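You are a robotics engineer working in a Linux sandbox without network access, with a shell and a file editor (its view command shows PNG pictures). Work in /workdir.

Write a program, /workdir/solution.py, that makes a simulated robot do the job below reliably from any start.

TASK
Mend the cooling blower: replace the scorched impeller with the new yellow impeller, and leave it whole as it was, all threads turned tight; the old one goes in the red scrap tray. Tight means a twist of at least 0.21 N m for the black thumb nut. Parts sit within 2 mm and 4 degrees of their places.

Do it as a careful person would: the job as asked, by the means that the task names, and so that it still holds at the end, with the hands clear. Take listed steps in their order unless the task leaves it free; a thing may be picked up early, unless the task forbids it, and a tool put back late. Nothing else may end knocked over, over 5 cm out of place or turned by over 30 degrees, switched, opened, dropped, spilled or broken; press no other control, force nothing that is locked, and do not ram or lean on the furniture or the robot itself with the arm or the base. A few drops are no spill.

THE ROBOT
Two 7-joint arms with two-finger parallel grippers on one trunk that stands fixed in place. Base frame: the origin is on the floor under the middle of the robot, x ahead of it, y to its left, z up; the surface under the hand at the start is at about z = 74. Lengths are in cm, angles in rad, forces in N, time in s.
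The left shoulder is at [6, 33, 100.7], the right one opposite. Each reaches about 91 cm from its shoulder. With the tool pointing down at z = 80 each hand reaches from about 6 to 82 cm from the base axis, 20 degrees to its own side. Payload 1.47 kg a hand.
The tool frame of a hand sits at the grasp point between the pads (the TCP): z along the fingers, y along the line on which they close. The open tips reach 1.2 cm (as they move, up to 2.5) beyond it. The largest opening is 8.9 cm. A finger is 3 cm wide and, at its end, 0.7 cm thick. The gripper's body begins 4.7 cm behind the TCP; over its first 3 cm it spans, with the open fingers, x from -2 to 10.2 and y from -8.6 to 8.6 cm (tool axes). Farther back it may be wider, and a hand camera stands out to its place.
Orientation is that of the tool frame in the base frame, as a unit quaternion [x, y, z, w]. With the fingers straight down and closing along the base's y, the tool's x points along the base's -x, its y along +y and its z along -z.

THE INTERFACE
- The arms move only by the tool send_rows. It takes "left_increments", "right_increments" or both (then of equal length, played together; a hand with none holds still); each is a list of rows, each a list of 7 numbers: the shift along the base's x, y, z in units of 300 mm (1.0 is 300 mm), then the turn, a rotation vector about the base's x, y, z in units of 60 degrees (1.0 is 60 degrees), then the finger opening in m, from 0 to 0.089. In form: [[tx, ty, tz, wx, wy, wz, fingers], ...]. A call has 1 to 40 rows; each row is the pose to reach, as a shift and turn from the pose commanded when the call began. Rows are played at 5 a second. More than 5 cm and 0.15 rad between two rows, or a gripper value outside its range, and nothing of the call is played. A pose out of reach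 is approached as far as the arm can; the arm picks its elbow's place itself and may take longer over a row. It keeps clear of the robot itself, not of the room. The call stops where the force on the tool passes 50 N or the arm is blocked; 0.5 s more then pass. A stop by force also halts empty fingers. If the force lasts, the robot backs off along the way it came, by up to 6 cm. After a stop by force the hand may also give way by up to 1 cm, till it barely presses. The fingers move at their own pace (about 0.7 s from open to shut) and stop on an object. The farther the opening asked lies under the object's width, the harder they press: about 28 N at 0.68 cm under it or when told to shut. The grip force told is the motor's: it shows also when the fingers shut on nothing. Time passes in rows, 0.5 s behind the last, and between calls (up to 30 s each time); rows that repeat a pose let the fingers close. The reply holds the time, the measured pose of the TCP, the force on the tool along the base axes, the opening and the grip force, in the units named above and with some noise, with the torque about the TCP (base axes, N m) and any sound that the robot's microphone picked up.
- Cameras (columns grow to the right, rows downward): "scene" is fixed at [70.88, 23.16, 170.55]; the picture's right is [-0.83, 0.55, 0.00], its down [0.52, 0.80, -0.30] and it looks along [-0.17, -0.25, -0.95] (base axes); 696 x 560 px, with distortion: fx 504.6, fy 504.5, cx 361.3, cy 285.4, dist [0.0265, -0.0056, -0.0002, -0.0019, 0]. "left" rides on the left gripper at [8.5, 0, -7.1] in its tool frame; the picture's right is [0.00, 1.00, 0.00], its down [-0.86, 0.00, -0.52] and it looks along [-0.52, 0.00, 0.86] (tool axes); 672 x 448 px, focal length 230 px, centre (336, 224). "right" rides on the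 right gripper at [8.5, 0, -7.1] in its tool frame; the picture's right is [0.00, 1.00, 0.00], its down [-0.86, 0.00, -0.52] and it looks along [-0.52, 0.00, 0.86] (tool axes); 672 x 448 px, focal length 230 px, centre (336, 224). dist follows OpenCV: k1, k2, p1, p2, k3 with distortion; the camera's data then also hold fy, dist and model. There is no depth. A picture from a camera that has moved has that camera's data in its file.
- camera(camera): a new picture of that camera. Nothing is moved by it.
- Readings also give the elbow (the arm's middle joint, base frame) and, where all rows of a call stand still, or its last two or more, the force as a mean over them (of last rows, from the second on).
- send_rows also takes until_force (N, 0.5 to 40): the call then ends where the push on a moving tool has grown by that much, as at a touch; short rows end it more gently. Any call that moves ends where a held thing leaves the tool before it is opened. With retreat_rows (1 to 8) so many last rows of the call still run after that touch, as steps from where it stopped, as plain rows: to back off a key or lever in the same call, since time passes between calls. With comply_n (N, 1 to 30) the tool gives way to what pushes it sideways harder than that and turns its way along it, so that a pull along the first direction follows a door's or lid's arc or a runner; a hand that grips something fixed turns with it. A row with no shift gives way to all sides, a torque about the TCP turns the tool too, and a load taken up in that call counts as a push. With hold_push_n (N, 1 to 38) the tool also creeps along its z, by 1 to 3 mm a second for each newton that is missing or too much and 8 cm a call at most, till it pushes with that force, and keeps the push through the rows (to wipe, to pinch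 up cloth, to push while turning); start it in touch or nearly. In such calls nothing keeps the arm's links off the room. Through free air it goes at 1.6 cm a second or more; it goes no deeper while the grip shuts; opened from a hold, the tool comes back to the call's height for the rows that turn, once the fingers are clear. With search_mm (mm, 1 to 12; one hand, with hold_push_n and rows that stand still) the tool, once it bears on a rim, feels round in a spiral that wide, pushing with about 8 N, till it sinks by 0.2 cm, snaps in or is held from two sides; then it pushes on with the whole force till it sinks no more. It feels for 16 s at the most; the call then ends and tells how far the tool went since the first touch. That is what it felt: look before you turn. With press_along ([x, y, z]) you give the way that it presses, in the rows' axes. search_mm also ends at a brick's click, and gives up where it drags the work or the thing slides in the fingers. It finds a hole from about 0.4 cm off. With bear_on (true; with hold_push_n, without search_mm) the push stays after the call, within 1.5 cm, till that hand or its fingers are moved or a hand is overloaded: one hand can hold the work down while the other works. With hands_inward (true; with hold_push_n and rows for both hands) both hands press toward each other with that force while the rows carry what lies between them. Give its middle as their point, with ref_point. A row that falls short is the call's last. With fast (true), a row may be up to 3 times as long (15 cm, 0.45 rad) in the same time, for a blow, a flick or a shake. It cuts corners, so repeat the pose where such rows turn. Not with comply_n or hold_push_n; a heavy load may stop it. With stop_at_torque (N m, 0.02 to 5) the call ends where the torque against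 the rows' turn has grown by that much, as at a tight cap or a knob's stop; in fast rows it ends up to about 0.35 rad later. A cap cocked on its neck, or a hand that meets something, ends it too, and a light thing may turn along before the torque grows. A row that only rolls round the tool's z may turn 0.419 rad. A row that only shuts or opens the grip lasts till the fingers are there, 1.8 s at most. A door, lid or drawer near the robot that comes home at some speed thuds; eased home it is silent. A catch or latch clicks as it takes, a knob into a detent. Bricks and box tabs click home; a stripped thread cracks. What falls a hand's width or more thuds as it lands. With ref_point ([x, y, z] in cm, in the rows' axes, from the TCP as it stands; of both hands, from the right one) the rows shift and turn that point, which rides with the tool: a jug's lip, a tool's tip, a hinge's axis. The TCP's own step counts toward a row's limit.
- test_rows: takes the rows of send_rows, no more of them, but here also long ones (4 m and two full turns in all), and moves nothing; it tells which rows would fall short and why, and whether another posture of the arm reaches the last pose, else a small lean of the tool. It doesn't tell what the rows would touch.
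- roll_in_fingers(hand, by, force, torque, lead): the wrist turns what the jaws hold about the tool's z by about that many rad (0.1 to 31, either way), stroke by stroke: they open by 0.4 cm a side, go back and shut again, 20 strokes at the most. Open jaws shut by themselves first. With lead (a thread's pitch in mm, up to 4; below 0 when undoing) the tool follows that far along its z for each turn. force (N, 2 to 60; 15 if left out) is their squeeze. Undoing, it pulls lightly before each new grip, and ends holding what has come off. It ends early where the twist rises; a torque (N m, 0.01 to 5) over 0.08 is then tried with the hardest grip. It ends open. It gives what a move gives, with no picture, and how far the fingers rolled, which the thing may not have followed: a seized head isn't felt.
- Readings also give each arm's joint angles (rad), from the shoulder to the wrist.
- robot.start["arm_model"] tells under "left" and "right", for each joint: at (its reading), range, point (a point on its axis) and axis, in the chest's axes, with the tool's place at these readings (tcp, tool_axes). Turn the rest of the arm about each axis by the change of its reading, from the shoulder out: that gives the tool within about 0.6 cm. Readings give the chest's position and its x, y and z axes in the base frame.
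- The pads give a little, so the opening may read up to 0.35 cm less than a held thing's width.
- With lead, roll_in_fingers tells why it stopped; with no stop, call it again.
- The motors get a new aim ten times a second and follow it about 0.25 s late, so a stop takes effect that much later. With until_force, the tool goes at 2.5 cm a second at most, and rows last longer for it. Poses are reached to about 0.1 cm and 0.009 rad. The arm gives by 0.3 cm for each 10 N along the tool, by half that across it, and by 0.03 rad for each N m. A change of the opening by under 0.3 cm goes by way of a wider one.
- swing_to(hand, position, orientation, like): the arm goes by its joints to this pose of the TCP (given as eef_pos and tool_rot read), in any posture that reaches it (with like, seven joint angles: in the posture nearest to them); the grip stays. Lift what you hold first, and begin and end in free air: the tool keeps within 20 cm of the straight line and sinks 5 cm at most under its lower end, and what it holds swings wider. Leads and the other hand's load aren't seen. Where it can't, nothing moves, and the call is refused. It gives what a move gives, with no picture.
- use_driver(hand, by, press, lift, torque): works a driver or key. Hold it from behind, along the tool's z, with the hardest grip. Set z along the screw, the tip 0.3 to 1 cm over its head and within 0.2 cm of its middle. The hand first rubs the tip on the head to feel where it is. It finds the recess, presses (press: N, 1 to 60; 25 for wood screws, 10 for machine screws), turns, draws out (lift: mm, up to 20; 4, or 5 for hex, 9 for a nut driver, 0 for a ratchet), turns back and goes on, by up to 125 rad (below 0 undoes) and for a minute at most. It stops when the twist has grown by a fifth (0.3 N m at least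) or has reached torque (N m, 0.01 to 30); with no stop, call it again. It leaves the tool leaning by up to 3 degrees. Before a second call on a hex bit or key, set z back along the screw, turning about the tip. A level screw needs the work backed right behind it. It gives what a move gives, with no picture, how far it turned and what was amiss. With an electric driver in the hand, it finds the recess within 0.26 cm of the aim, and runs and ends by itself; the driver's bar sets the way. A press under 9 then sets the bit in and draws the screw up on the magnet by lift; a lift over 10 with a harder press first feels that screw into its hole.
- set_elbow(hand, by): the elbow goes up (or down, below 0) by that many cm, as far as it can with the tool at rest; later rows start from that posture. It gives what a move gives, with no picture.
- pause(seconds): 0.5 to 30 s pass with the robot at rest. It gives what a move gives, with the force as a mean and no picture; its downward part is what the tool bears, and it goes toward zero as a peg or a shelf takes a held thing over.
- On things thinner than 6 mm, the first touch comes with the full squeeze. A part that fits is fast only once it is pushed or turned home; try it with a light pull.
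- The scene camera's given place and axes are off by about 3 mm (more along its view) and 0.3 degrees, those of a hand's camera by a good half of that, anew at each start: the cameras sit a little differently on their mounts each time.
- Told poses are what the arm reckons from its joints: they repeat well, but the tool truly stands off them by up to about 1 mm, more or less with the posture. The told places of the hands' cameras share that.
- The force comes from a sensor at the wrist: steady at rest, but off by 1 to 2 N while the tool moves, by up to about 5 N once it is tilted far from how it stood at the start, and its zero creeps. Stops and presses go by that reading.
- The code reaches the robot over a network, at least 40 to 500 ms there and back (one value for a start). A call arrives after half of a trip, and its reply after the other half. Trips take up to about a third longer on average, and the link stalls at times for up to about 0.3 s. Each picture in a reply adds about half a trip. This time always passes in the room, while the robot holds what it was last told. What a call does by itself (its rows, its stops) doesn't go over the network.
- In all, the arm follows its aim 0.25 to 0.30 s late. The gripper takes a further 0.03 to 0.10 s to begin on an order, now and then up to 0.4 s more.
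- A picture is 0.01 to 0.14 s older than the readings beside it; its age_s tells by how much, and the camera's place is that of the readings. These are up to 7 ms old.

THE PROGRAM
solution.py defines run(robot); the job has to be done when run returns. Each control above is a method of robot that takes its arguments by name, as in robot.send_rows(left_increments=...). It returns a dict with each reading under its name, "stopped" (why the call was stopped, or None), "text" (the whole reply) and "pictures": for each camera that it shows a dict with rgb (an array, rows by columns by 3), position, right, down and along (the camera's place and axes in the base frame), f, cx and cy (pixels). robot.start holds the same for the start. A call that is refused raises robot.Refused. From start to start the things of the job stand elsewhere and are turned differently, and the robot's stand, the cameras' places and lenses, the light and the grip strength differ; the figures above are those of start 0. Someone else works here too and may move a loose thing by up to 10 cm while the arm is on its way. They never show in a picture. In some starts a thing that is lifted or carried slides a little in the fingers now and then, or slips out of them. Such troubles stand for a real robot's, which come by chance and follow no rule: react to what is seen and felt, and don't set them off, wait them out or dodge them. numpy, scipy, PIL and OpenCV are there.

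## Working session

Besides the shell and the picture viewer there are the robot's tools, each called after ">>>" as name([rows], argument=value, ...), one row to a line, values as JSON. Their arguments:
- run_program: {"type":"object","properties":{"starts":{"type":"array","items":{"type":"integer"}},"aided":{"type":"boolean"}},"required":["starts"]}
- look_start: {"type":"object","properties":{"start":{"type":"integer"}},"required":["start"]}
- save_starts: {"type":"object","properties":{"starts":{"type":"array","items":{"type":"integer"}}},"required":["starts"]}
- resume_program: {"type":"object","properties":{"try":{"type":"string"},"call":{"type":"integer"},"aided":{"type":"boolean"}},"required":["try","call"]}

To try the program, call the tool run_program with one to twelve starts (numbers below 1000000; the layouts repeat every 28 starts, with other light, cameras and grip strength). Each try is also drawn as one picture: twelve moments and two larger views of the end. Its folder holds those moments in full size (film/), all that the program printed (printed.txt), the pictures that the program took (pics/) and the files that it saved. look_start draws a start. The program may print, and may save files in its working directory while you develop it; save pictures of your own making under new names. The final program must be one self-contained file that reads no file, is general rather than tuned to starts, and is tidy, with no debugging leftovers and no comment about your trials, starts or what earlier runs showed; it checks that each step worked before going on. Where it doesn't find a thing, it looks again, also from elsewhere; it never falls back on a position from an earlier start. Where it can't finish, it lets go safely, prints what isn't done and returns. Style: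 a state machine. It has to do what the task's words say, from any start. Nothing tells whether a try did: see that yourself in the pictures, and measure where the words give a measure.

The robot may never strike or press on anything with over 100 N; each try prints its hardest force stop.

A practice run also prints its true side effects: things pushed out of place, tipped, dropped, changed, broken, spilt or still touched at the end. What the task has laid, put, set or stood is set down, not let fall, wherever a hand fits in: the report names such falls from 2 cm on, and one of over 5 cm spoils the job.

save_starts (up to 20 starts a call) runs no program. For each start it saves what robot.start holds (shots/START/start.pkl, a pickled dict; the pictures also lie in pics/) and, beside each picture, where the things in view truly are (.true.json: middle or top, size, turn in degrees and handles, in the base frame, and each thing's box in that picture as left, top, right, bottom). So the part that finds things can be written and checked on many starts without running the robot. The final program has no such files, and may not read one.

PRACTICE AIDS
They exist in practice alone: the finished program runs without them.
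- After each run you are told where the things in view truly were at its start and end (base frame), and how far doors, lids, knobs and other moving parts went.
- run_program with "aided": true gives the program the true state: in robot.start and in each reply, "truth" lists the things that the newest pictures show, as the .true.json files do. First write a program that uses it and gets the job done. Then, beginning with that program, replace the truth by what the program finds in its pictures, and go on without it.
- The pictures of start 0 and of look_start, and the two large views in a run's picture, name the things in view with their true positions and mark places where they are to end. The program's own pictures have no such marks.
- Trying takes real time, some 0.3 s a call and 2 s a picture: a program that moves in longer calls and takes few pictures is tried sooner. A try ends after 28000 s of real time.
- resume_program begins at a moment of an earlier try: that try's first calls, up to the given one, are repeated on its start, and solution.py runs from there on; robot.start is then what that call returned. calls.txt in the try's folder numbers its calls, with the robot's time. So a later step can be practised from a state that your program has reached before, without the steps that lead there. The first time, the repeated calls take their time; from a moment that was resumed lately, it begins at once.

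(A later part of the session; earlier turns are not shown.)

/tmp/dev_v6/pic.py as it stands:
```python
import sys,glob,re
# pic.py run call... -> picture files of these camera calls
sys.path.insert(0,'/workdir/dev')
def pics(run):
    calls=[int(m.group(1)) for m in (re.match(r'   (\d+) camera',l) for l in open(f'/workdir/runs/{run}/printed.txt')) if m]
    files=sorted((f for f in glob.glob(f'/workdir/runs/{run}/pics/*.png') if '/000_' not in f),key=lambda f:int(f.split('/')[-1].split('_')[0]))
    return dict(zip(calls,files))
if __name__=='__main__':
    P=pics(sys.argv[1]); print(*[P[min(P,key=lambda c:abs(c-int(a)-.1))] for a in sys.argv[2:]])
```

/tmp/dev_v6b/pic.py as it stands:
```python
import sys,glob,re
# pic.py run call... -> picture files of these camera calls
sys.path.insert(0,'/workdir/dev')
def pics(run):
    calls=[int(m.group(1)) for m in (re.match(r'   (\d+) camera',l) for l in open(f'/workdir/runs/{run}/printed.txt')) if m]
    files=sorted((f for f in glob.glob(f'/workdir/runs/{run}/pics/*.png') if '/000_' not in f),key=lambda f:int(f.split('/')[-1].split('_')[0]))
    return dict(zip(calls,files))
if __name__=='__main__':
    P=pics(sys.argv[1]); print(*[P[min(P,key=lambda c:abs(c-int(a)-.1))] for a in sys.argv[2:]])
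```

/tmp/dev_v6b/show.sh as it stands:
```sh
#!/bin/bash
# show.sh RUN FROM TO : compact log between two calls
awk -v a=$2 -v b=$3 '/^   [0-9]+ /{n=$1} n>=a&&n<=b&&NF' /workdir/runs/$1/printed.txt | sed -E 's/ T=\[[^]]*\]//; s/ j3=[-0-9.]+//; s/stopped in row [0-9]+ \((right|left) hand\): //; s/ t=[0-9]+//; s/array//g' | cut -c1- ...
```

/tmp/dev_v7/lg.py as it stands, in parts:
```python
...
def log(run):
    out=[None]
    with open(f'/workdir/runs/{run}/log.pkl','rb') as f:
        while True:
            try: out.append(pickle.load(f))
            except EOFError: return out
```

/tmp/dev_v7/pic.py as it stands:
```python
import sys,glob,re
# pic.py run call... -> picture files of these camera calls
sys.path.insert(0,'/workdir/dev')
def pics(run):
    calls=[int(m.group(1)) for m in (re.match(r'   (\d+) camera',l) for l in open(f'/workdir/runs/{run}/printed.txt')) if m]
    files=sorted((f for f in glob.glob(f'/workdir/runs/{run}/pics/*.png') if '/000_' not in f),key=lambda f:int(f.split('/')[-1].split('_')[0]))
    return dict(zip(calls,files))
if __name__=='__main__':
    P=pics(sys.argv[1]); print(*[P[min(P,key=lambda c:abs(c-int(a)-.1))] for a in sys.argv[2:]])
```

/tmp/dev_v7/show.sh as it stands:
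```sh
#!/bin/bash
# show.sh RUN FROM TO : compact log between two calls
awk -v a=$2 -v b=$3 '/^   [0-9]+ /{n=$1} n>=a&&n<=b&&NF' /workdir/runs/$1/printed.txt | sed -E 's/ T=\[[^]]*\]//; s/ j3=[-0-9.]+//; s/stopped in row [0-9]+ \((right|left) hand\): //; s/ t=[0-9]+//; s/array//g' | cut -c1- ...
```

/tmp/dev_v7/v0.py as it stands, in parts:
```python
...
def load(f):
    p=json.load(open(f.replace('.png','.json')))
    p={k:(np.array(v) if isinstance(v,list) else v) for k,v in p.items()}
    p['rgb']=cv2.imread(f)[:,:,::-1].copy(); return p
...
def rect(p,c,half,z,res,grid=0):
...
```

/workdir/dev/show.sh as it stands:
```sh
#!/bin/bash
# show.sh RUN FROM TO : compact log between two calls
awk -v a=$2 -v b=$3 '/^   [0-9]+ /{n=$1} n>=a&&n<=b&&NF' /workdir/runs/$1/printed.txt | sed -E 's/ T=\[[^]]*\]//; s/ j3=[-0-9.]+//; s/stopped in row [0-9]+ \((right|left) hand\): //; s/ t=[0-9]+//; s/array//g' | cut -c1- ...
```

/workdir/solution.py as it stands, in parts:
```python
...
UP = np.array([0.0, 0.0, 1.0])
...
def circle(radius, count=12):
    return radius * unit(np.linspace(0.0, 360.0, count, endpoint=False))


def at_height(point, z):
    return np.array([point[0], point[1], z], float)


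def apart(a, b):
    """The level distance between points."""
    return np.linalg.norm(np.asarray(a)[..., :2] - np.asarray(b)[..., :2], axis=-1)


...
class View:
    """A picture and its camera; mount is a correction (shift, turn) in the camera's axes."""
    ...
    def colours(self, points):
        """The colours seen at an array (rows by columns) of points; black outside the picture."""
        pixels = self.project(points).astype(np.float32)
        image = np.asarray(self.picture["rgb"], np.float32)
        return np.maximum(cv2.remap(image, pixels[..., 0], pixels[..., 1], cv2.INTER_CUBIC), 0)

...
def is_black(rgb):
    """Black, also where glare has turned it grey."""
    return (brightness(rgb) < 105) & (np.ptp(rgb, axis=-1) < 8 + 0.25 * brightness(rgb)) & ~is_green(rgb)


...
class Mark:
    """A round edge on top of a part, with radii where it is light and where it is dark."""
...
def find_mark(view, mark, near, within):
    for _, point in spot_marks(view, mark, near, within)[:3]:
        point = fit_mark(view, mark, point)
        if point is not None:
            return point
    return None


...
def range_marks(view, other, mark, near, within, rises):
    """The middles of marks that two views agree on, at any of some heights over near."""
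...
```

```bash
cd /workdir && cat /tmp/t4.py; python3 dev/pic.py 026_start123 200 210 220; dev/show.sh 026_start123 176 215 150
```

```text
import sys,time,pickle; sys.path.insert(0,'/workdir/dev'); sys.path.insert(0,'/workdir')
from solution import *
from v0 import load
from pic import pics
from lg import log
class R: pass
def job(run):
    r=R(); r.start=pickle.load(open(f'shots/{int(run.split("start")[1])%28}/start.pkl','rb')); j=Job(r)
    P=pics(run); L=log(run); ks=sorted(P)
    k=[i for i,c in enumerate(ks) if 'scene' in P[c]][1]
    views=[View(load(P[c])) for c in ks[k-2:k+1]]
    T={t['name']:t for t in L[ks[k]][2]['truth']}
    j.blower=bl=at_height(T['blower cover']['centre'],74); j.heading=0.
    j.bench=Bench(views,bl,0.)
    trays=[find_tray(views[k],bl+3.6*UP,35) for k in (1,0,2)]; j.tray=next((t for t in trays if t is not None),None)
    for part, place, height in ((j.near_nut, bl-[6.8,0,0], COVER_NUT_SEAT), (j.far_nut, bl+[6.8,0,0], COVER_NUT_SEAT),(j.cover, bl, COVER_SEAT), (j.shaft_nut, bl, SHAFT_NUT_SEAT),(j.old, bl, IMPELLER_SEAT), (j.new, bl, IMPELLER_SEAT)):
        part.seat=at_height(place,74+height)
    j.new.foot=j.yellow_places(views,bl,40)[0]
    return j,trays
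if __name__=='__main__':
  for s in (10,22,25,8,1,4,26):
    j,trays=job(f'010_start{s}'); t=time.time()
    h,p=j.choose_grip(j.new); print(s,[t is not None for t in trays],j.new.foot,h.arm.side,h.lean,h.exact,round(p.heading),round(h.arm.elbow_height(p),1),round(time.time()-t,2))
    if h.arm is j.left:
        j.action='fit'; print('   spot',j.choose_spot(j.new,h))
    if s==4:
        j.cover.fitted=False; j.shaft_nut.fitted=False;j.shaft_nut.foot=np.array([51.6,-13.1,74])
        h,p=j.choose_grip(j.shaft_nut); print('   nut',h.arm.side,h.lean,h.exact,round(p.heading),j.bench.crowding(p,4.0,.3))
  v=View(load('runs/010_start7/pics/317_right.png')); print(find_yellow(v,np.array([75.8,-13.8,75.2]),14))
/workdir/runs/026_start123/pics/249_right.png /workdir/runs/026_start123/pics/251_right.png /workdir/runs/026_start123/pics/253_right.png
   176 r 4 p=[77.5, -15.18, 77.78] h=14.3 F=[0.0, 0.0, 0.4] w=2.79 g=28.4 {'until_force': 15.0}  
   177 r 8 p=[77.46, -15.22, 89.68] h=14.3 F=[-0.1, 0.1, 0.1] w=2.79 g=28.1   
   178 r 10 p=[57.48, 3.7, 89.55] h=35.3 F=[0.4, 0.2, 0.4] w=2.79 g=28.2 {'until_force': 12.0}  
   179 r 16 p=[57.56, 3.73, 81.83] h=35.3 F=[0.0, 0.2, 0.5] w=2.79 g=28.6 {'until_force': 8.0}  
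   180 r 17 p=[57.56, 3.7, 77.83] h=35.2 F=[0.3, 0.3, 0.5] w=2.79 g=28.1 {'until_force': 6.0}  
   181 r 31 p=[57.51, 3.75, 76.79] h=35.3 F=[0.0, 0.2, 1.0] w=2.79 g=28.5 {'until_force': 3.0} STOP the force on the tool changed by as much as was as
   182 r 1 p=[57.52, 3.75, 76.79] h=35.3 F=[0.0, 0.3, 0.8] w=4.36 g=0.0   
   183 r 8 p=[57.5, 3.74, 88.18] h=35.3 F=[0.1, -0.1, 0.2] w=4.36 g=0.1   
   184 r 10 p=[42.83, -6.69, 109.7] h=35.3 F=[0.0, -0.1, 0.3] w=4.36 g=0.1 {'until_force': 12.0}  
   185 r 10 p=[48.97, -19.07, 109.76] h=-29.7 F=[0.1, 0.0, 0.4] w=4.36 g=0.0 {'until_force': 12.0}  
  LOCATE: the far cover nut had fallen over
   186 r 10 p=[52.09, -0.05, 89.22] h=35.1 F=[0.2, 0.2, 0.6] w=8.88 g=0.1 {'until_force': 12.0}  
   187 camera right
      truth black thumb nut (57.8, 3.8, 74.7) -54.0 180
   188 r 3 p=[48.48, 4.95, 89.24] h=41.8 F=[0.0, 0.1, 0.6] w=8.88 g=0.0 {'until_force': 12.0}  
   189 camera right
   190 r 5 p=[55.75, -5.25, 89.31] h=29.1 F=[-0.1, 0.2, 0.8] w=8.88 g=0.1 {'until_force': 12.0}  
   191 camera right
   # ranged far cover nut None None
   # upset (([57.671,  3.824, 73.97 ]), None)
   192 r 4 p=[57.65, 3.88, 88.2] h=35.5 F=[-0.1, 0.0, 0.6] w=4.45 g=0.0 {'until_force': 12.0}  
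   193 r 16 p=[57.68, 3.82, 80.33] h=35.4 F=[0.0, 0.3, 0.9] w=4.45 g=0.0 {'until_force': 8.0}  
   194 r 15 p=[57.65, 3.82, 76.66] h=35.4 F=[-0.2, 0.2, 0.4] w=4.45 g=0.1 {'until_force': 4.0}  
   195 r 1 p=[57.63, 3.81, 76.65] h=35.5 F=[-0.1, 0.0, 0.9] w=2.79 g=27.3   
   # turn over Lie.UPSIDE_DOWN False right 0.0 35.471 2.79
   196 r 1 p=[57.63, 3.82, 76.66] h=35.5 F=[0.1, 0.2, 0.9] w=2.79 g=28.0   
   197 r 4 p=[57.67, 3.84, 77.69] h=35.5 F=[-0.2, 0.0, 0.8] w=2.79 g=28.0 {'until_force': 15.0}  
   198 r 8 p=[57.68, 3.85, 89.41] h=35.5 F=[0.4, 0.1, 0.2] w=2.79 g=28.0   
   199 r 1 p=[57.58, 3.75, 89.43] h=35.5 F=[-0.1, 0.1, 0.5] w=2.79 g=28.3 {'until_force': 12.0}  
   200 r 16 p=[57.65, 3.84, 81.54] h=35.5 F=[0.2, 0.2, 0.5] w=2.79 g=27.7 {'until_force': 8.0}  
   201 r 16 p=[57.62, 3.81, 77.64] h=35.5 F=[0.1, 0.2, 0.9] w=2.79 g=28.0 {'until_force': 6.0}  
   202 r 31 p=[57.69, 3.86, 76.66] h=35.5 F=[0.1, 0.4, 0.9] w=2.79 g=28.2 {'until_force': 3.0} STOP the force on the tool changed by as much as was as
   203 r 1 p=[57.69, 3.85, 76.66] h=35.5 F=[-0.1, 0.2, 0.8] w=4.36 g=0.1   
   204 r 8 p=[57.55, 3.82, 88.17] h=35.5 F=[0.2, 0.2, 0.9] w=4.36 g=0.1   
   205 r 10 p=[42.82, -6.7, 109.71] h=35.5 F=[0.1, 0.1, 0.5] w=4.36 g=0.1 {'until_force': 12.0}  
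   206 r 10 p=[49.01, -19.03, 109.75] h=-29.9 F=[0.0, -0.1, 0.7] w=4.36 g=0.1 {'until_force': 12.0}  
  LOCATE: the far cover nut had fallen over
   207 r 10 p=[52.17, -0.08, 89.29] h=35.2 F=[0.3, 0.3, 0.7] w=8.88 g=0.0 {'until_force': 12.0}  
   208 camera right
   209 r 3 p=[48.51, 5.02, 89.2] h=41.7 F=[0.4, 0.1, 1.0] w=8.88 g=0.1 {'until_force': 12.0}  
   210 camera right
   211 r 5 p=[55.79, -5.25, 89.25] h=29.4 F=[0.2, 0.3, 0.7] w=8.88 g=0.1 {'until_force': 12.0}  
   212 camera right
   # ranged far cover nut None None
   # upset (([57.678,  3.872, 73.97 ]), None)
   213 r 4 p=[57.76, 3.94, 88.25] h=35.5 F=[0.1, 0.2, 0.7] w=4.39 g=0.0 {'until_force': 12.0}  
   214 r 16 p=[57.58, 3.86, 80.34] h=35.5 F=[0.2, 0.3, 0.8] w=4.39 g=0.0 {'until_force': 8.0}  
   215 r 15 p=[57.74, 3.81, 76.63] h=35.5 F=[0.1, 0.5, 1.0] w=4.39 g=0.0 {'until_force': 4.0}  
```

View /workdir/runs/026_start123/film.png

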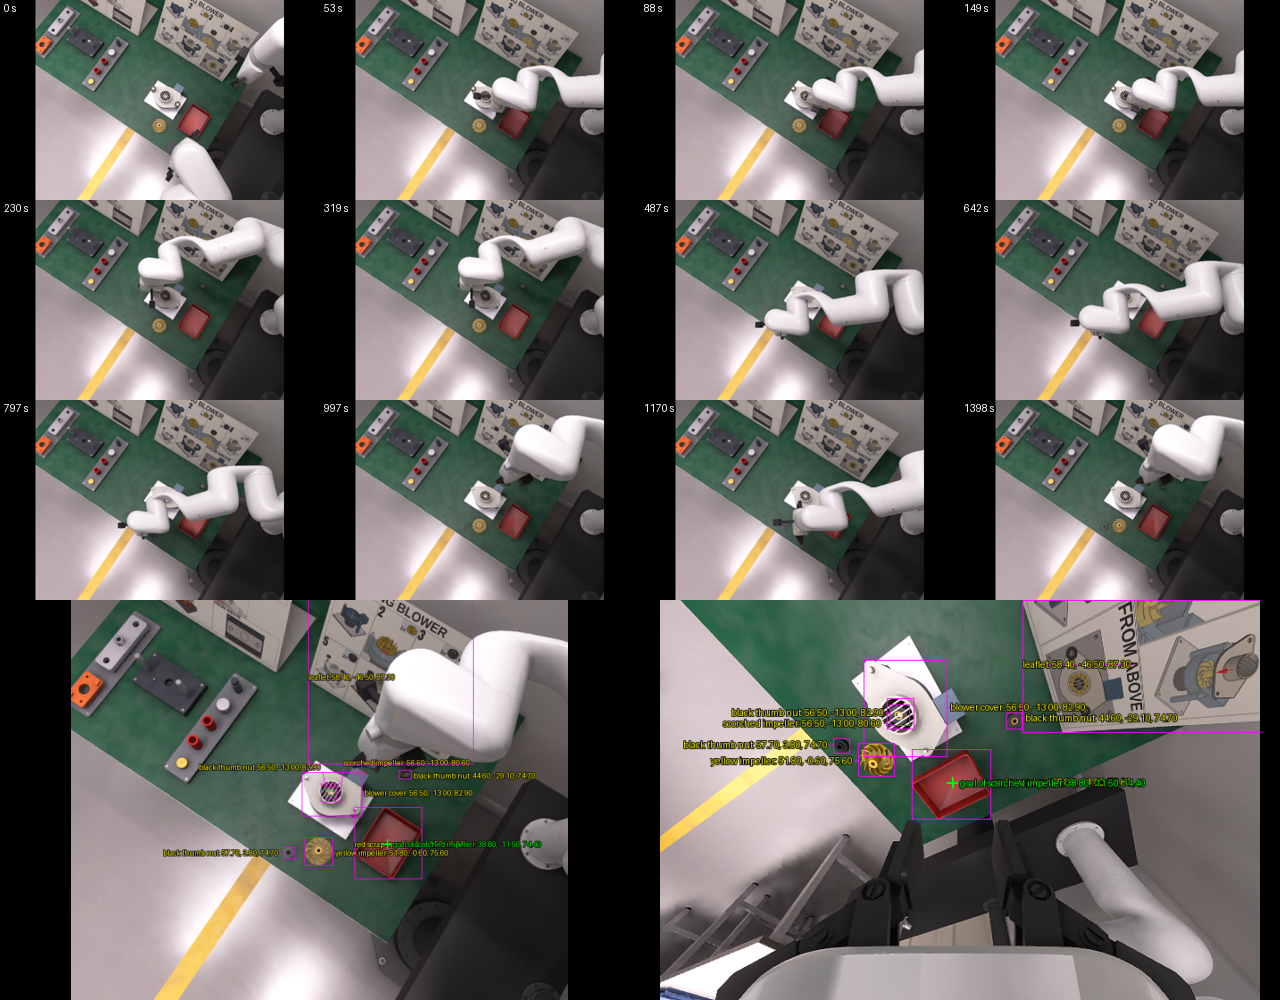

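```bash
cd /workdir && for r in 116 122 118; do echo == $r; grep -E '^  [A-Z_]+:|# |DROP|camera' runs/026_start$r/printed.txt | cut -c1-150 | awk '/DROP/{n=NR} {a[NR]=$0} END{for(i=n;i<n+26;i++)print a[i]}'; done
```

```text
== 116
DROP fit shaft nut call 420 from [-7.1, -5.8, 13.7] to [([-3.8, -9.7, 0.6], 180), ([35.9, -5.0, 2.5], 0)]
  FIT: it slipped out of the fingers
   422 camera right
   424 camera right
   426 camera right
   # ranged shaft nut None None
   # upset None
   428 camera right
   430 camera right
   431 camera scene
   433 camera right
   435 camera right
   437 camera right
   # ranged shaft nut None None
   # upset None
   439 camera right
   441 camera right
   443 camera right
   445 camera right
   # ranged shaft nut None None
   # upset None
   # on stud shaft nut False -0.52
   454 camera right
   456 camera right
   458 camera right
   # ranged shaft nut None None
== 122
DROP remove shaft nut call 369 from [-4.2, -3.2, 13.6] to [([-0.2, -3.5, 7.7], 177), ([36.0, -5.1, 2.6], 0)]
  SET_ASIDE: it slipped out of the fingers
   371 camera right
   373 camera right
   375 camera right
   # ranged shaft nut None None
   # upset None
   # on stud shaft nut False -0.769
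   388 camera right
   390 camera right
   391 camera scene
   393 camera right
   395 camera right
   397 camera right
   # ranged shaft nut None None
   # upset None
   399 camera right
   401 camera right
   403 camera right
   # ranged shaft nut None None
   # upset None
   # on stud shaft nut False -0.629
   416 camera right
   418 camera right
   420 camera right
   # ranged shaft nut None None
== 118
DROP fit shaft nut call 409 from [0.0, 0.0, 13.8] to [([0.1, 0.2, 10.3], 69), ([36.0, -4.9, 2.6], 0)]
   410 camera right
   # load shaft nut None
  SET_ASIDE: the shaft nut has slid in the fingers
  SET_ASIDE: it slipped out of the fingers
   413 camera right
   415 camera right
   417 camera right
   # ranged shaft nut None None
   # upset None
   # on stud shaft nut False -0.619
   426 camera right
   428 camera right
   429 camera scene
   431 camera right
   433 camera right
   435 camera right
   # ranged shaft nut None None
   # upset None
   437 camera right
   439 camera right
   441 camera right
   # ranged shaft nut None None
   # upset None
   443 camera right
   445 camera right
```

```bash
cd /workdir && cat dev/mont.py; python3 dev/mont.py /tmp/m.png 3 1 - $(python3 dev/pic.py 026_start116 422 424 426) $(python3 dev/pic.py 026_start122 371 373 375) $(python3 dev/pic.py 026_start118 413 415 417); grep -E 'truth.*nut' runs/026_start118/printed.txt | tail -4
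```

```text
import sys,cv2,numpy as np,os
# mont.py out cols scale crop(l,t,r,b|-) files...
out,cols,sc,crop=sys.argv[1],int(sys.argv[2]),float(sys.argv[3]),sys.argv[4]
ims=[]
for f in sys.argv[5:]:
    im=cv2.imread(f)
    if crop!='-':
        l,t,r,b=map(int,crop.split(','));im=im[t:b,l:r]
    im=cv2.resize(im,None,fx=sc,fy=sc,interpolation=cv2.INTER_CUBIC if sc>1 else cv2.INTER_AREA)
    g=float(os.environ.get('G',1))
    if g!=1: im=(255*(im/255.)**g).astype(np.uint8)
    cv2.putText(im,'/'.join(f.split('/')[-3:]).replace('pics/','').replace('runs/',''),(3,12),0,0.4,(0,255,255),1)
    ims.append(im)
h=max(i.shape[0] for i in ims);w=max(i.shape[1] for i in ims)
ims=[cv2.copyMakeBorder(i,0,h-i.shape[0],0,w-i.shape[1],0) for i in ims]
while len(ims)%cols: ims.append(ims[0]*0)
cv2.imwrite(out,np.vstack([np.hstack(ims[i:i+cols]) for i in range(0,len(ims),cols)]))
      truth black thumb nut (51.4, -11.3, 74.8) 37.0 2
      truth black thumb nut (49.5, -13.3, 74.7) 19.0 0
      truth black thumb nut (61.6, -2.9, 84.3) 151.0 69
      truth black thumb nut (59.1, -4.8, 81.7) 92.0 179
```

View /tmp/m.png

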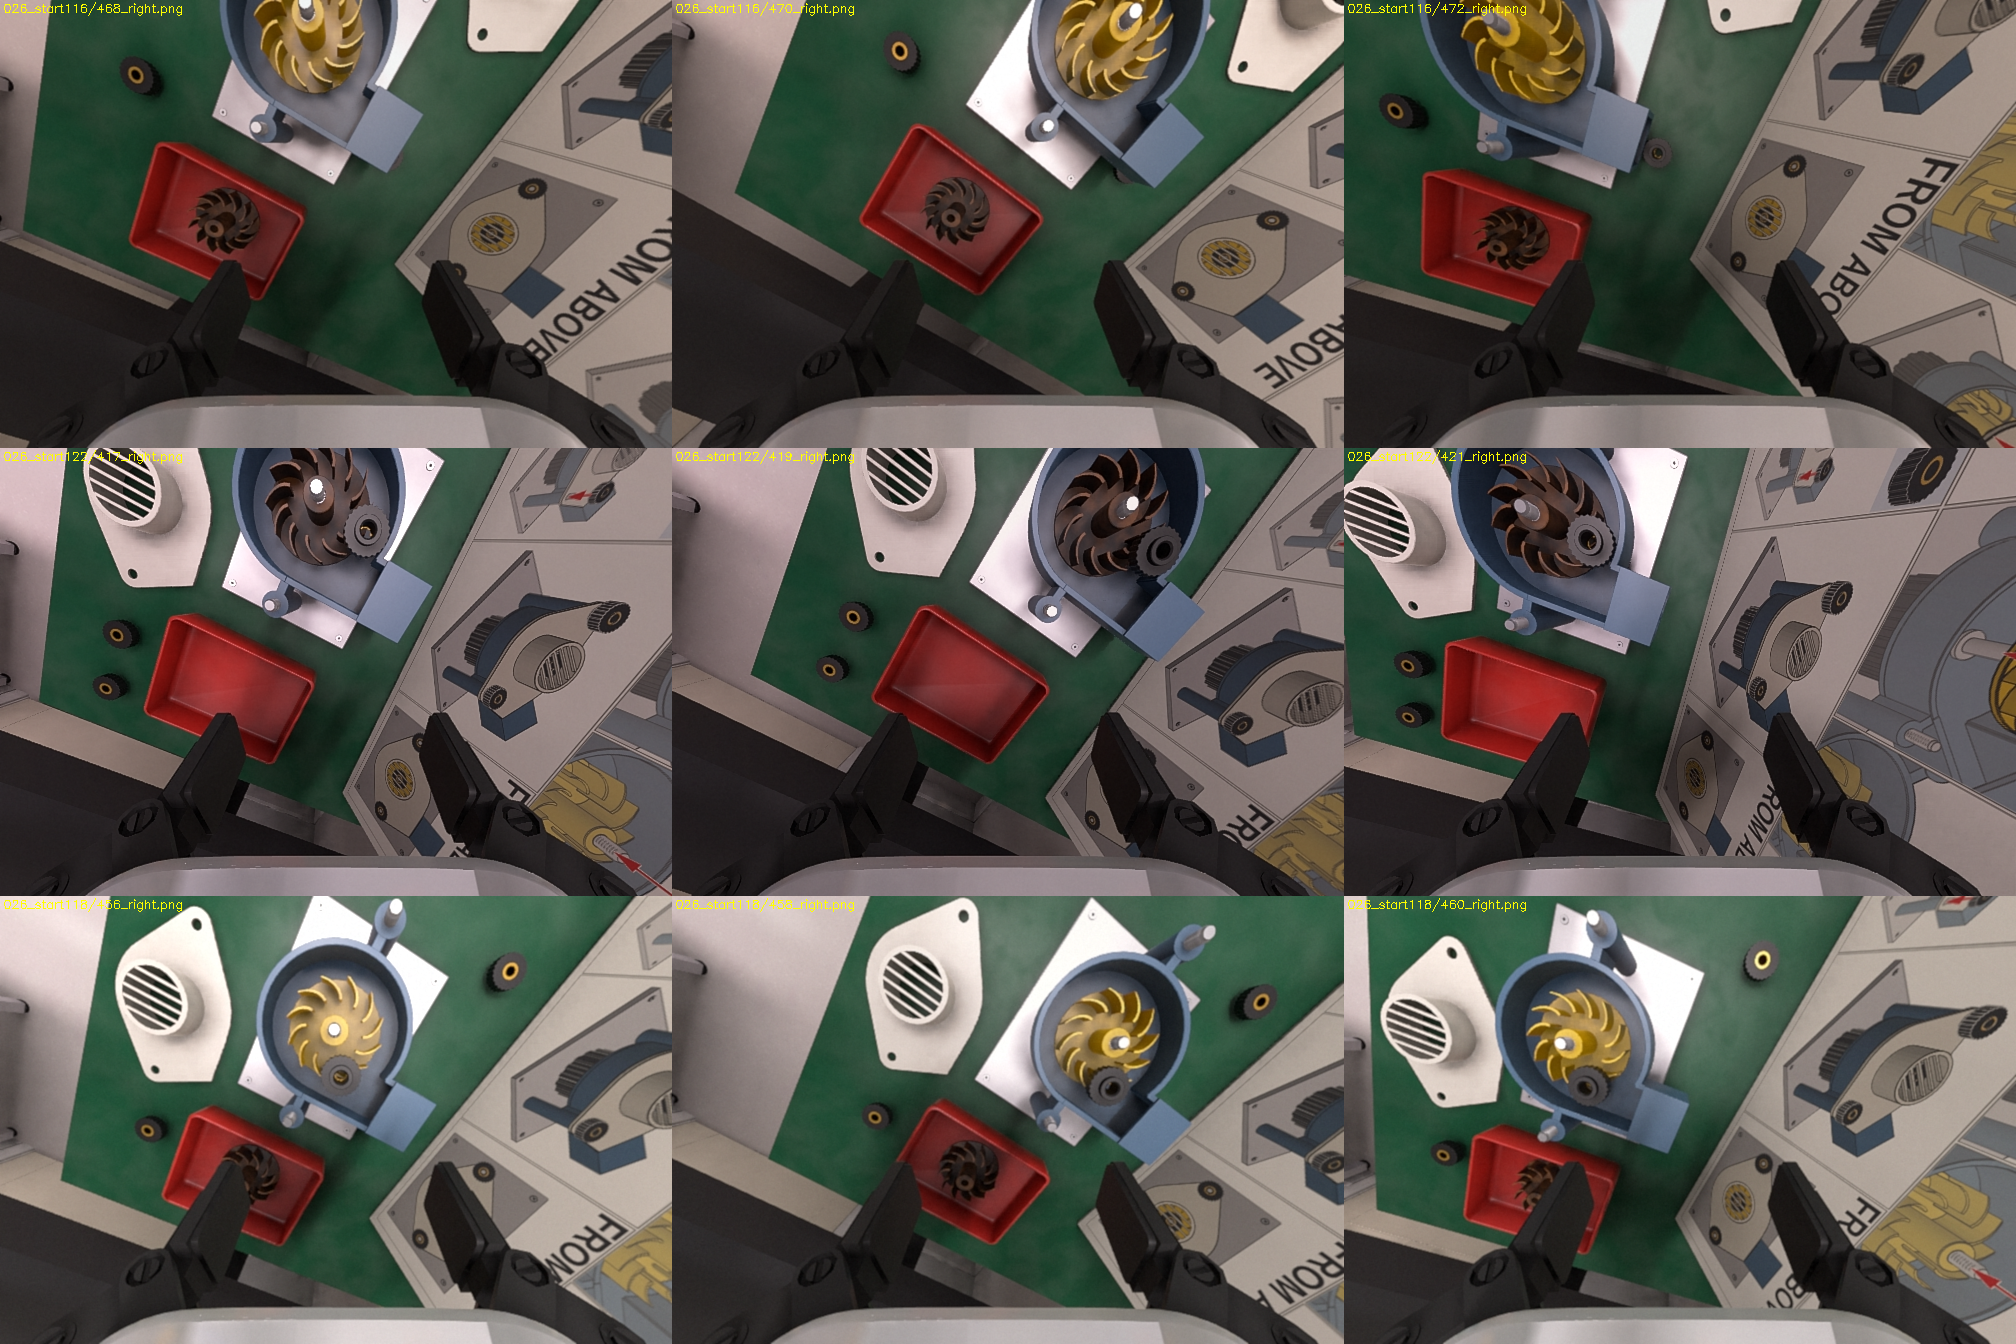

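```bash
cd /workdir && cat dev/lg.py dev/debug.py dev/x_drop.py dev/v0.py | head -150; ls dev
```

```text
import pickle,numpy as np
np.set_printoptions(precision=3,suppress=True,linewidth=200)
def log(run):
    out=[None]
    with open(f'/workdir/runs/{run}/log.pkl','rb') as f:
        while True:
            try: out.append(pickle.load(f))
            except EOFError: return out


# ---- development logging
np.set_printoptions(precision=3, suppress=True, linewidth=220)
def dbg(*a): print("   #", *[np.round(x,3) if isinstance(x,(float,np.floating)) else x for x in a])
class Logged:
    def __init__(s, r): s.r=r; s.start=r.start; s.Refused=r.Refused; s.n=0; s.seen={}
    def __getattr__(s, name):
        def call(**k):
            s.n+=1
            l=getattr(s.r,name)(**k)
            import pickle
            with open('log.pkl','ab') as f: pickle.dump((name,k,{a:(b if a!='pictures' else {c:{u:v for u,v in p.items() if u!='rgb'} for c,p in b.items()}) for a,b in l.items()}),f)
            if name=='camera':
                print(f"   {s.n} camera {k['camera']}")
                now={(t['name'],tuple(t['centre']),t['yaw'],t['tilt']) for t in l.get('truth',[]) if 'centre' in t and any(x in t['name'] for x in ('thumb','impel','cover','tray','leaflet'))}
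                for t in sorted(now):
                    if t not in s.seen: print("      truth",*t); s.seen[t]=1
                return l
            d='left' if 'left_increments' in k or k.get('hand')=='left' else 'right'
            A=Rotation.from_quat(l[d+'_tool_rot']).as_matrix()
            o={a:(np.round(b,1).tolist() if isinstance(b,list) else b) for a,b in k.items() if 'increments' not in a and a not in('ref_point','press_along')}
            extra=[x for x in l['text'].split('\n') if not x.startswith(('left','right','chest','time_s','stopped','hardest press','stops so far'))]
            print(f"   {s.n} {d[0]} {name if name!='send_rows' else len(k[d+'_increments'])} t={l['time_s']:.0f} p={l[d+'_eef_pos']} h={heading_of(A[:,1])+90:.1f} F={l[d+'_contact_force']} T={l[d+'_torque']} w={l[d+'_grip_width']} g={l[d+'_gripper_force']} j3={l[d+'_joint angles'][2]:.1f} {o or ''} {('STOP '+l['stopped'][:150]) if l['stopped'] else ''} {('EXTRA '+str(extra)) if extra else ''}")
            return l
        return call
def run(robot):
    Job(Logged(robot)).run()
    print(" "*4200)

WHAT,N='new',4
class Dropper(Job):
    def where(s):
        T=[t for t in s.right.robot.camera(camera='scene')['truth'] if {'near_nut':'thumb','new':'yellow','cover':'cover'}[WHAT] in t['name']]
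        T=[t for t in T if WHAT!='near_nut' or all(np.linalg.norm(t['centre']-(p.seat+.75*UP))>.3 for p in (s.far_nut,s.shaft_nut))]
        return [((np.array(t['centre'])-s.blower).round(1).tolist(),t['tilt']) for t in T]
    def note(s,*a):
        with open('out.txt','a') as f: print(*a,file=f,end=' ')
    def next_part(s):
        part=getattr(s,WHAT)
        if not hasattr(s,'k'):
            s.k=0; s.rng=np.random.default_rng(int(abs(s.robot.start['right_eef_pos'][0])*100)+SEED)
            if WHAT=='new': s.survey(); s.action,s.part='remove',part
        if s.part is not part: return super().next_part()
        if s.k: s.note('-> ok',s.troubles,round(s.right.reply['time_s']-s.t),'s\n')
        s.k+=1
        if s.k>N: return State.DONE
        s.troubles,s.tried,s.lifts=0,[],0; s.left.wary=s.right.wary=False
        s.locate(); s.pick_up()
        hold=s.hold; arm=hold.arm
        while True:
            p=s.blower+turned(COVER_OUTLINE[s.rng.integers(140)],0); p=p+unit(heading_of(p-s.blower))*s.rng.uniform(-.3,.9)*part.kind.radius
            pose=hold.pose(p,arm.pose.heading).at_least(s.safe_height(hold))
            if arm.reaches(pose): break
        s.travel(arm,pose)
        arm.release(part.kind.opening); arm.grip(0.0)
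        s.t=arm.reply['time_s']; print('DROP',s.k); s.note('drop',s.k,'call',s.robot.n,s.where())
        return s.recover(State.SET_ASIDE,Slipped('dropped on purpose'))
    def finish(s,state):
        if state is not State.DONE: s.note('-> FAILED',s.where(),'\n')
        super().finish(state)
SEED=0
def run(robot):
    Dropper(Logged(robot)).run(); print(" "*4200)
import json,cv2,numpy as np
def load(f):
    p=json.load(open(f.replace('.png','.json')))
    p={k:(np.array(v) if isinstance(v,list) else v) for k,v in p.items()}
    p['rgb']=cv2.imread(f)[:,:,::-1].copy(); return p
def project(p,P):
    d=P-p['position']; z=d@p['along']; x=d@p['right']/z; y=d@p['down']/z
    if 'dist' in p:
        k1,k2,p1,p2,k3=p['dist']; r=x*x+y*y; g=1+k1*r+k2*r*r+k3*r**3
        x,y=x*g+2*p1*x*y+p2*(r+2*x*x),y*g+p1*(r+2*y*y)+2*p2*x*y
    return np.stack([p['f']*x+p['cx'],p.get('fy',p['f'])*y+p['cy']],-1)
def rect(p,c,half,z,res,grid=0):
    n=int(half/res); s=np.arange(-n,n+1)*res
    X,Y=np.meshgrid(c[0]+s,c[1]-s); uv=project(p,np.stack([X,Y,X*0+z],-1)).astype(np.float32)
    im=cv2.remap(p['rgb'],uv[...,0],uv[...,1],cv2.INTER_CUBIC)[:,:,::-1].copy()
    if grid:
        o=im.copy()
        for g in np.arange(-int(half/grid),int(half/grid)+1):
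            k=int(round(n+g*grid/res)); col=(0,0,255) if g%5==0 else (255,0,255)
            cv2.line(o,(k,0),(k,2*n),col,1); cv2.line(o,(0,k),(2*n,k),col,1)
        im=cv2.addWeighted(im,0.65,o,0.35,0)
    return im
brief.sh
build.sh
debug.py
drops.py
e1.py
e2.py
e3.py
e4.py
lg.py
lint.py
mont.py
moved.py
p1_head.py
p2_vision.py
p3_arm.py
p4_bench.py
p5_job.py
pic.py
show.sh
sub.py
v0.py
x_drop.py
x_first.py
x_flip.py
x_slip.py
x_tight.py
xlib.py
```

```bash
cd /workdir && cat > /tmp/u1.py <<'E'
import sys,glob,pickle,os; sys.path.insert(0,'/workdir/dev'); sys.path.insert(0,'/workdir')
from solution import *
from v0 import load,rect
from pic import pics
from lg import log
out=[]
for d in sorted(glob.glob('runs/0[12]*')):
    run=d.split('/')[1]
    if not os.path.exists(d+'/log.pkl') or run[:3]<'013': continue
    try: P=pics(run); L=log(run)
    except Exception as e: print(run,e); continue
    seen={}
    for c,f in P.items():
        if c>=len(L) or 'scene' in f: continue
        for t in L[c][2].get('truth',[]):
            if 'thumb' in t['name'] and t.get('tilt',0)>150 and t['centre'][2]>70:
                pos=np.array(list(L[c][2]['pictures'].values())[0]['position'])
                if pos[2]<100 and apart(pos,t['centre'])<10:
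                    k=tuple(np.round(t['centre']).astype(int))
                    seen.setdefault(k,[])
                    if len(seen[k])<3: seen[k].append((f,np.array(t['centre']),t['tilt']))
    out+=[v for v in seen.values() if len(v)==3]
pickle.dump(out,open('/tmp/upside.pkl','wb'))
print(len(out))
ims=[]
for v in out:
    row=np.hstack([rect(load(f),c,2.6,c[2]+.3,.05) for f,c,t in v]); cv2.putText(row,f"{len(ims)} {v[0][0].split('/')[1]} z{v[0][1][2]-74:.1f} {v[0][2]}",(2,10),0,.35,(0,255,255)); ims.append(row)
while len(ims)%5: ims.append(ims[0]*0)
cv2.imwrite('/tmp/m.png',np.vstack([np.hstack(ims[i:i+5]) for i in range(0,len(ims),5)]))
E
python3 /tmp/u1.py
```

```text
29
```

View /tmp/m.png

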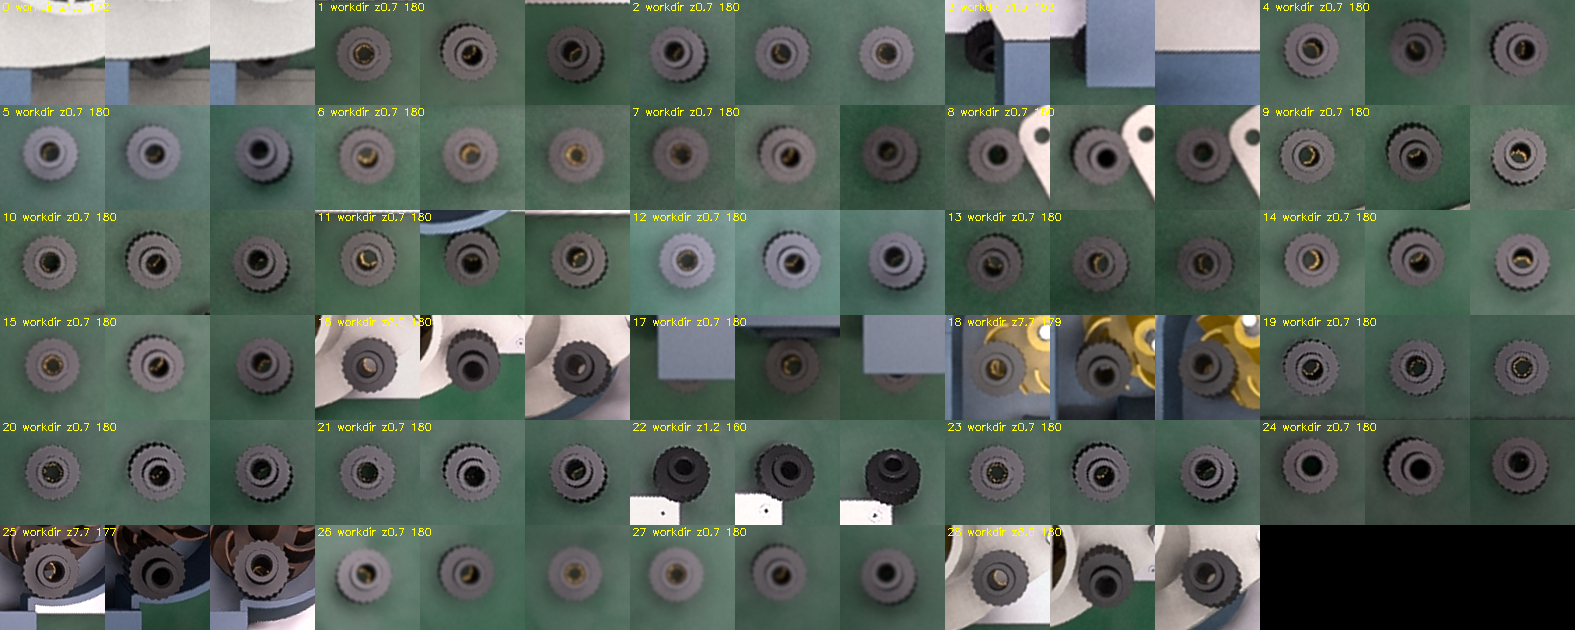

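```bash
cd /workdir && cat > /tmp/u2.py <<'E'
import sys,glob,pickle,os,time; sys.path.insert(0,'/workdir/dev'); sys.path.insert(0,'/workdir')
from solution import *
from v0 import load
out=pickle.load(open('/tmp/upside.pkl','rb'))
M=Mark(0.5,0.66,0.36,whiteness,0.1,hidden=3)
for i,v in enumerate(out):
    V=[View(load(f)) for f,_,_ in v]; c=v[0][1]; top=c+.75*UP
    s=[find_mark(w,M,top,1.0) for w in V]
    line=f"{i} z{c[2]-74:.1f} single {[None if p is None else round(float(apart(p,top)),2) for p in s]}"
    t=time.time()
    for a,b in((0,1),(0,2),(1,2)):
        T=[p for p in range_marks(V[a],V[b],M,at_height(c+[2,1,0],75.5),12.,np.arange(11.))]
        T=[p for p in T if is_black(V[a].colours(p-.5*UP+circle(1.05,24)[None])).mean()>.7 or 1]
        good=[p for p in T if apart(p,top)<.6]; bad={tuple((p-[0,0,74]).round(0))+(round(is_black(V[a].colours(p-.5*UP+circle(1.05,24)[None])).mean(),1),) for p in T if apart(p,top)>=.6}
        line+=f" | {(good[0]-top).round(2).tolist()+[round(is_black(V[a].colours(good[0]-.5*UP+circle(1.05,24)[None])).mean(),1)] if good else None} bad {[b[2:] for b in bad]}"
    print(line.replace('np.float64',''),round(time.time()-t,1))
E
python3 /tmp/u2.py
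```

```text
0 z1.5 single [None, 0.63, None] | None bad [((8.0), (0.1)), ((9.0), (0.7))] | None bad [] | None bad [((9.0), (0.0))] 1.5
1 z0.7 single [0.19, 0.12, 0.18] | [-0.15, -0.05, 0.1, (1.0)] bad [] | [-0.17, -0.06, 0.04, (1.0)] bad [] | [-0.14, -0.05, 0.07, (0.5)] bad [] 1.0
2 z0.7 single [0.27, 0.27, 0.31] | [-0.27, -0.04, -0.02, (0.7)] bad [] | [-0.3, -0.04, -0.09, (0.7)] bad [] | [-0.31, -0.06, -0.3, (0.5)] bad [((1.0), (0.0)), ((1.0), (0.0)), ((3.0), (0.0))] 1.1
3 z1.3 single [None, None, None] | None bad [] | None bad [] | None bad [((4.0), (0.3)), ((8.0), (0.0)), ((5.0), (0.4))] 1.2
4 z0.7 single [0.14, 0.17, 0.16] | [-0.03, 0.15, -0.07, (0.4)] bad [] | [-0.02, 0.15, -0.07, (0.4)] bad [] | [-0.03, 0.16, -0.03, (1.0)] bad [] 0.9
5 z0.7 single [0.25, 0.28, 0.22] | [-0.13, 0.23, -0.15, (0.0)] bad [] | [-0.09, 0.26, -0.16, (0.0)] bad [] | [-0.12, 0.24, -0.16, (0.0)] bad [] 0.8
6 z0.7 single [0.08, 0.18, 0.14] | [-0.06, 0.13, 0.32, (0.0)] bad [((7.0), (0.6))] | [0.03, 0.1, 0.02, (0.0)] bad [((7.0), (0.6))] | [0.04, 0.06, 1.39, (0.2)] bad [((8.0), (0.0)), ((7.0), (0.4)), ((7.0), (0.4)), ((6.0), (0.4))] 1.4
7 z0.7 single [0.19, 0.1, 0.24] | [-0.07, 0.18, 0.44, (1.0)] bad [] | [-0.08, 0.17, 0.2, (1.0)] bad [] | [-0.04, 0.15, 0.32, (0.0)] bad [] 1.3
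8 z0.7 single [0.13, 0.05, 0.24] | [-0.11, 0.12, 0.38, (0.4)] bad [((3.0), (0.2))] | [-0.12, 0.1, 0.38, (0.4)] bad [((3.0), (0.2))] | [-0.12, 0.1, 0.38, (0.2)] bad [((11.0), (0.0))] 1.3
9 z0.7 single [0.25, 0.16, 0.18] | [-0.16, 0.09, -0.06, (0.3)] bad [((7.0), (0.1)), ((3.0), (0.1))] | [-0.19, 0.09, 0.03, (0.3)] bad [((3.0), (0.1))] | [-0.13, 0.11, -0.01, (1.0)] bad [((3.0), (0.1))] 1.2
10 z0.7 single [0.13, 0.14, 0.14] | [-0.13, -0.0, -0.07, (0.4)] bad [] | [-0.14, -0.01, -0.04, (0.4)] bad [] | [-0.14, 0.0, -0.05, (0.3)] bad [] 1.1
11 z0.7 single [0.18, 0.15, 0.18] | [0.0, 0.17, 0.03, (0.5)] bad [] | [0.03, 0.17, -0.05, (0.5)] bad [((7.0), (0.8)), ((4.0), (0.5)), ((2.0), (0.3))] | [0.02, 0.16, -0.01, (1.0)] bad [] 1.2
12 z0.7 single [0.25, 0.27, 0.24] | [0.23, 0.09, 0.21, (0.0)] bad [] | [0.23, 0.09, 0.25, (0.0)] bad [] | [0.23, 0.09, 0.23, (0.0)] bad [] 0.9
13 z0.7 single [0.15, 0.13, 0.14] | [-0.12, -0.06, 0.04, (1.0)] bad [((8.0), (0.0)), ((9.0), (0.4))] | [-0.13, -0.06, 0.01, (1.0)] bad [((8.0), (0.0)), ((5.0), (0.1))] | [-0.1, -0.06, 0.1, (1.0)] bad [] 1.3
14 z0.7 single [0.13, 0.16, 0.08] | [-0.01, 0.13, -0.06, (0.0)] bad [((7.0), (0.0)), ((3.0), (0.0)), ((3.0), (0.0))] | [-0.0, 0.13, -0.19, (0.0)] bad [((2.0), (0.0)), ((2.0), (0.0)), ((3.0), (0.0)), ((3.0), (0.0))] | [0.02, 0.11, -0.12, (0.9)] bad [((3.0), (0.0)), ((3.0), (0.0))] 1.3
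15 z0.7 single [0.11, 0.11, 0.13] | [-0.01, 0.11, -0.0, (0.5)] bad [] | [0.01, 0.13, -0.11, (0.5)] bad [] | [0.02, 0.12, -0.06, (0.0)] bad [] 0.9
16 z8.6 single [None, 0.09, 0.09] | None bad [((4.0), (0.2))] | None bad [] | [0.04, 0.03, -0.11, (1.0)] bad [] 1.3
17 z0.7 single [None, 0.25, None] | None bad [] | None bad [((5.0), (0.0)), ((6.0), (0.0))] | None bad [] 1.4
18 z7.7 single [0.07, 0.2, 0.06] | [0.04, -0.05, 0.28, (0.6)] bad [] | [0.03, -0.06, 0.23, (0.6)] bad [] | [0.03, -0.07, 0.26, (1.0)] bad [((6.0), (0.0))] 1.3
19 z0.7 single [0.06, 0.03, 0.02] | [-0.03, -0.01, 0.11, (1.0)] bad [((1.0), (0.0)), ((8.0), (0.3)), ((2.0), (0.2))] | [-0.04, -0.01, 0.11, (1.0)] bad [((8.0), (0.2))] | [-0.02, 0.0, 0.11, (1.0)] bad [((8.0), (0.0))] 1.3
20 z0.7 single [0.02, 0.05, 0.04] | [-0.0, -0.0, 0.16, (0.7)] bad [] | [0.02, 0.01, 0.09, (0.7)] bad [] | [0.02, -0.01, 0.12, (0.2)] bad [] 1.0
21 z0.7 single [0.02, 0.08, 0.02] | [-0.01, -0.02, 0.2, (0.6)] bad [] | [-0.0, -0.01, 0.08, (0.6)] bad [] | [0.0, -0.03, 0.14, (0.1)] bad [] 0.9
22 z1.2 single [0.21, 0.17, 0.44] | [-0.03, 0.19, 0.13, (1.0)] bad [((8.0), (0.0))] | [-0.02, 0.19, 0.53, (0.9)] bad [((8.0), (0.0))] | [-0.02, 0.26, 0.34, (1.0)] bad [((8.0), (0.0))] 1.2
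23 z0.7 single [0.03, 0.07, 0.01] | [-0.02, -0.03, 0.11, (0.7)] bad [] | [0.0, -0.02, 0.07, (0.7)] bad [] | [-0.0, -0.03, 0.09, (0.9)] bad [] 0.9
24 z0.7 single [0.34, 0.24, 0.43] | [-0.14, 0.32, 0.33, (1.0)] bad [] | [-0.11, 0.34, 0.26, (1.0)] bad [] | [-0.12, 0.32, 0.29, (1.0)] bad [] 1.3
25 z7.7 single [0.29, 0.17, 0.43] | [-0.12, 0.29, 0.31, (0.6)] bad [] | [-0.09, 0.3, 0.28, (0.6)] bad [] | [-0.09, 0.3, 0.3, (1.0)] bad [((7.0), (0.7))] 1.3
26 z0.7 single [0.18, 0.32, 0.22] | [-0.12, 0.16, -0.35, (0.0)] bad [] | [-0.09, 0.18, -0.34, (0.0)] bad [] | [-0.12, 0.17, -0.42, (0.8)] bad [] 0.8
27 z0.7 single [0.35, 0.43, 0.25] | [-0.33, 0.16, -0.22, (0.0)] bad [((1.0), (0.0)), ((1.0), (0.0))] | [-0.3, 0.18, -0.31, (0.0)] bad [] | [-0.31, 0.16, -0.26, (1.0)] bad [((2.0), (0.0))] 1.2
28 z8.6 single [None, 0.26, 0.07] | None bad [] | None bad [((6.0), (0.3))] | [0.16, -0.04, 0.28, (1.0)] bad [] 1.4
```

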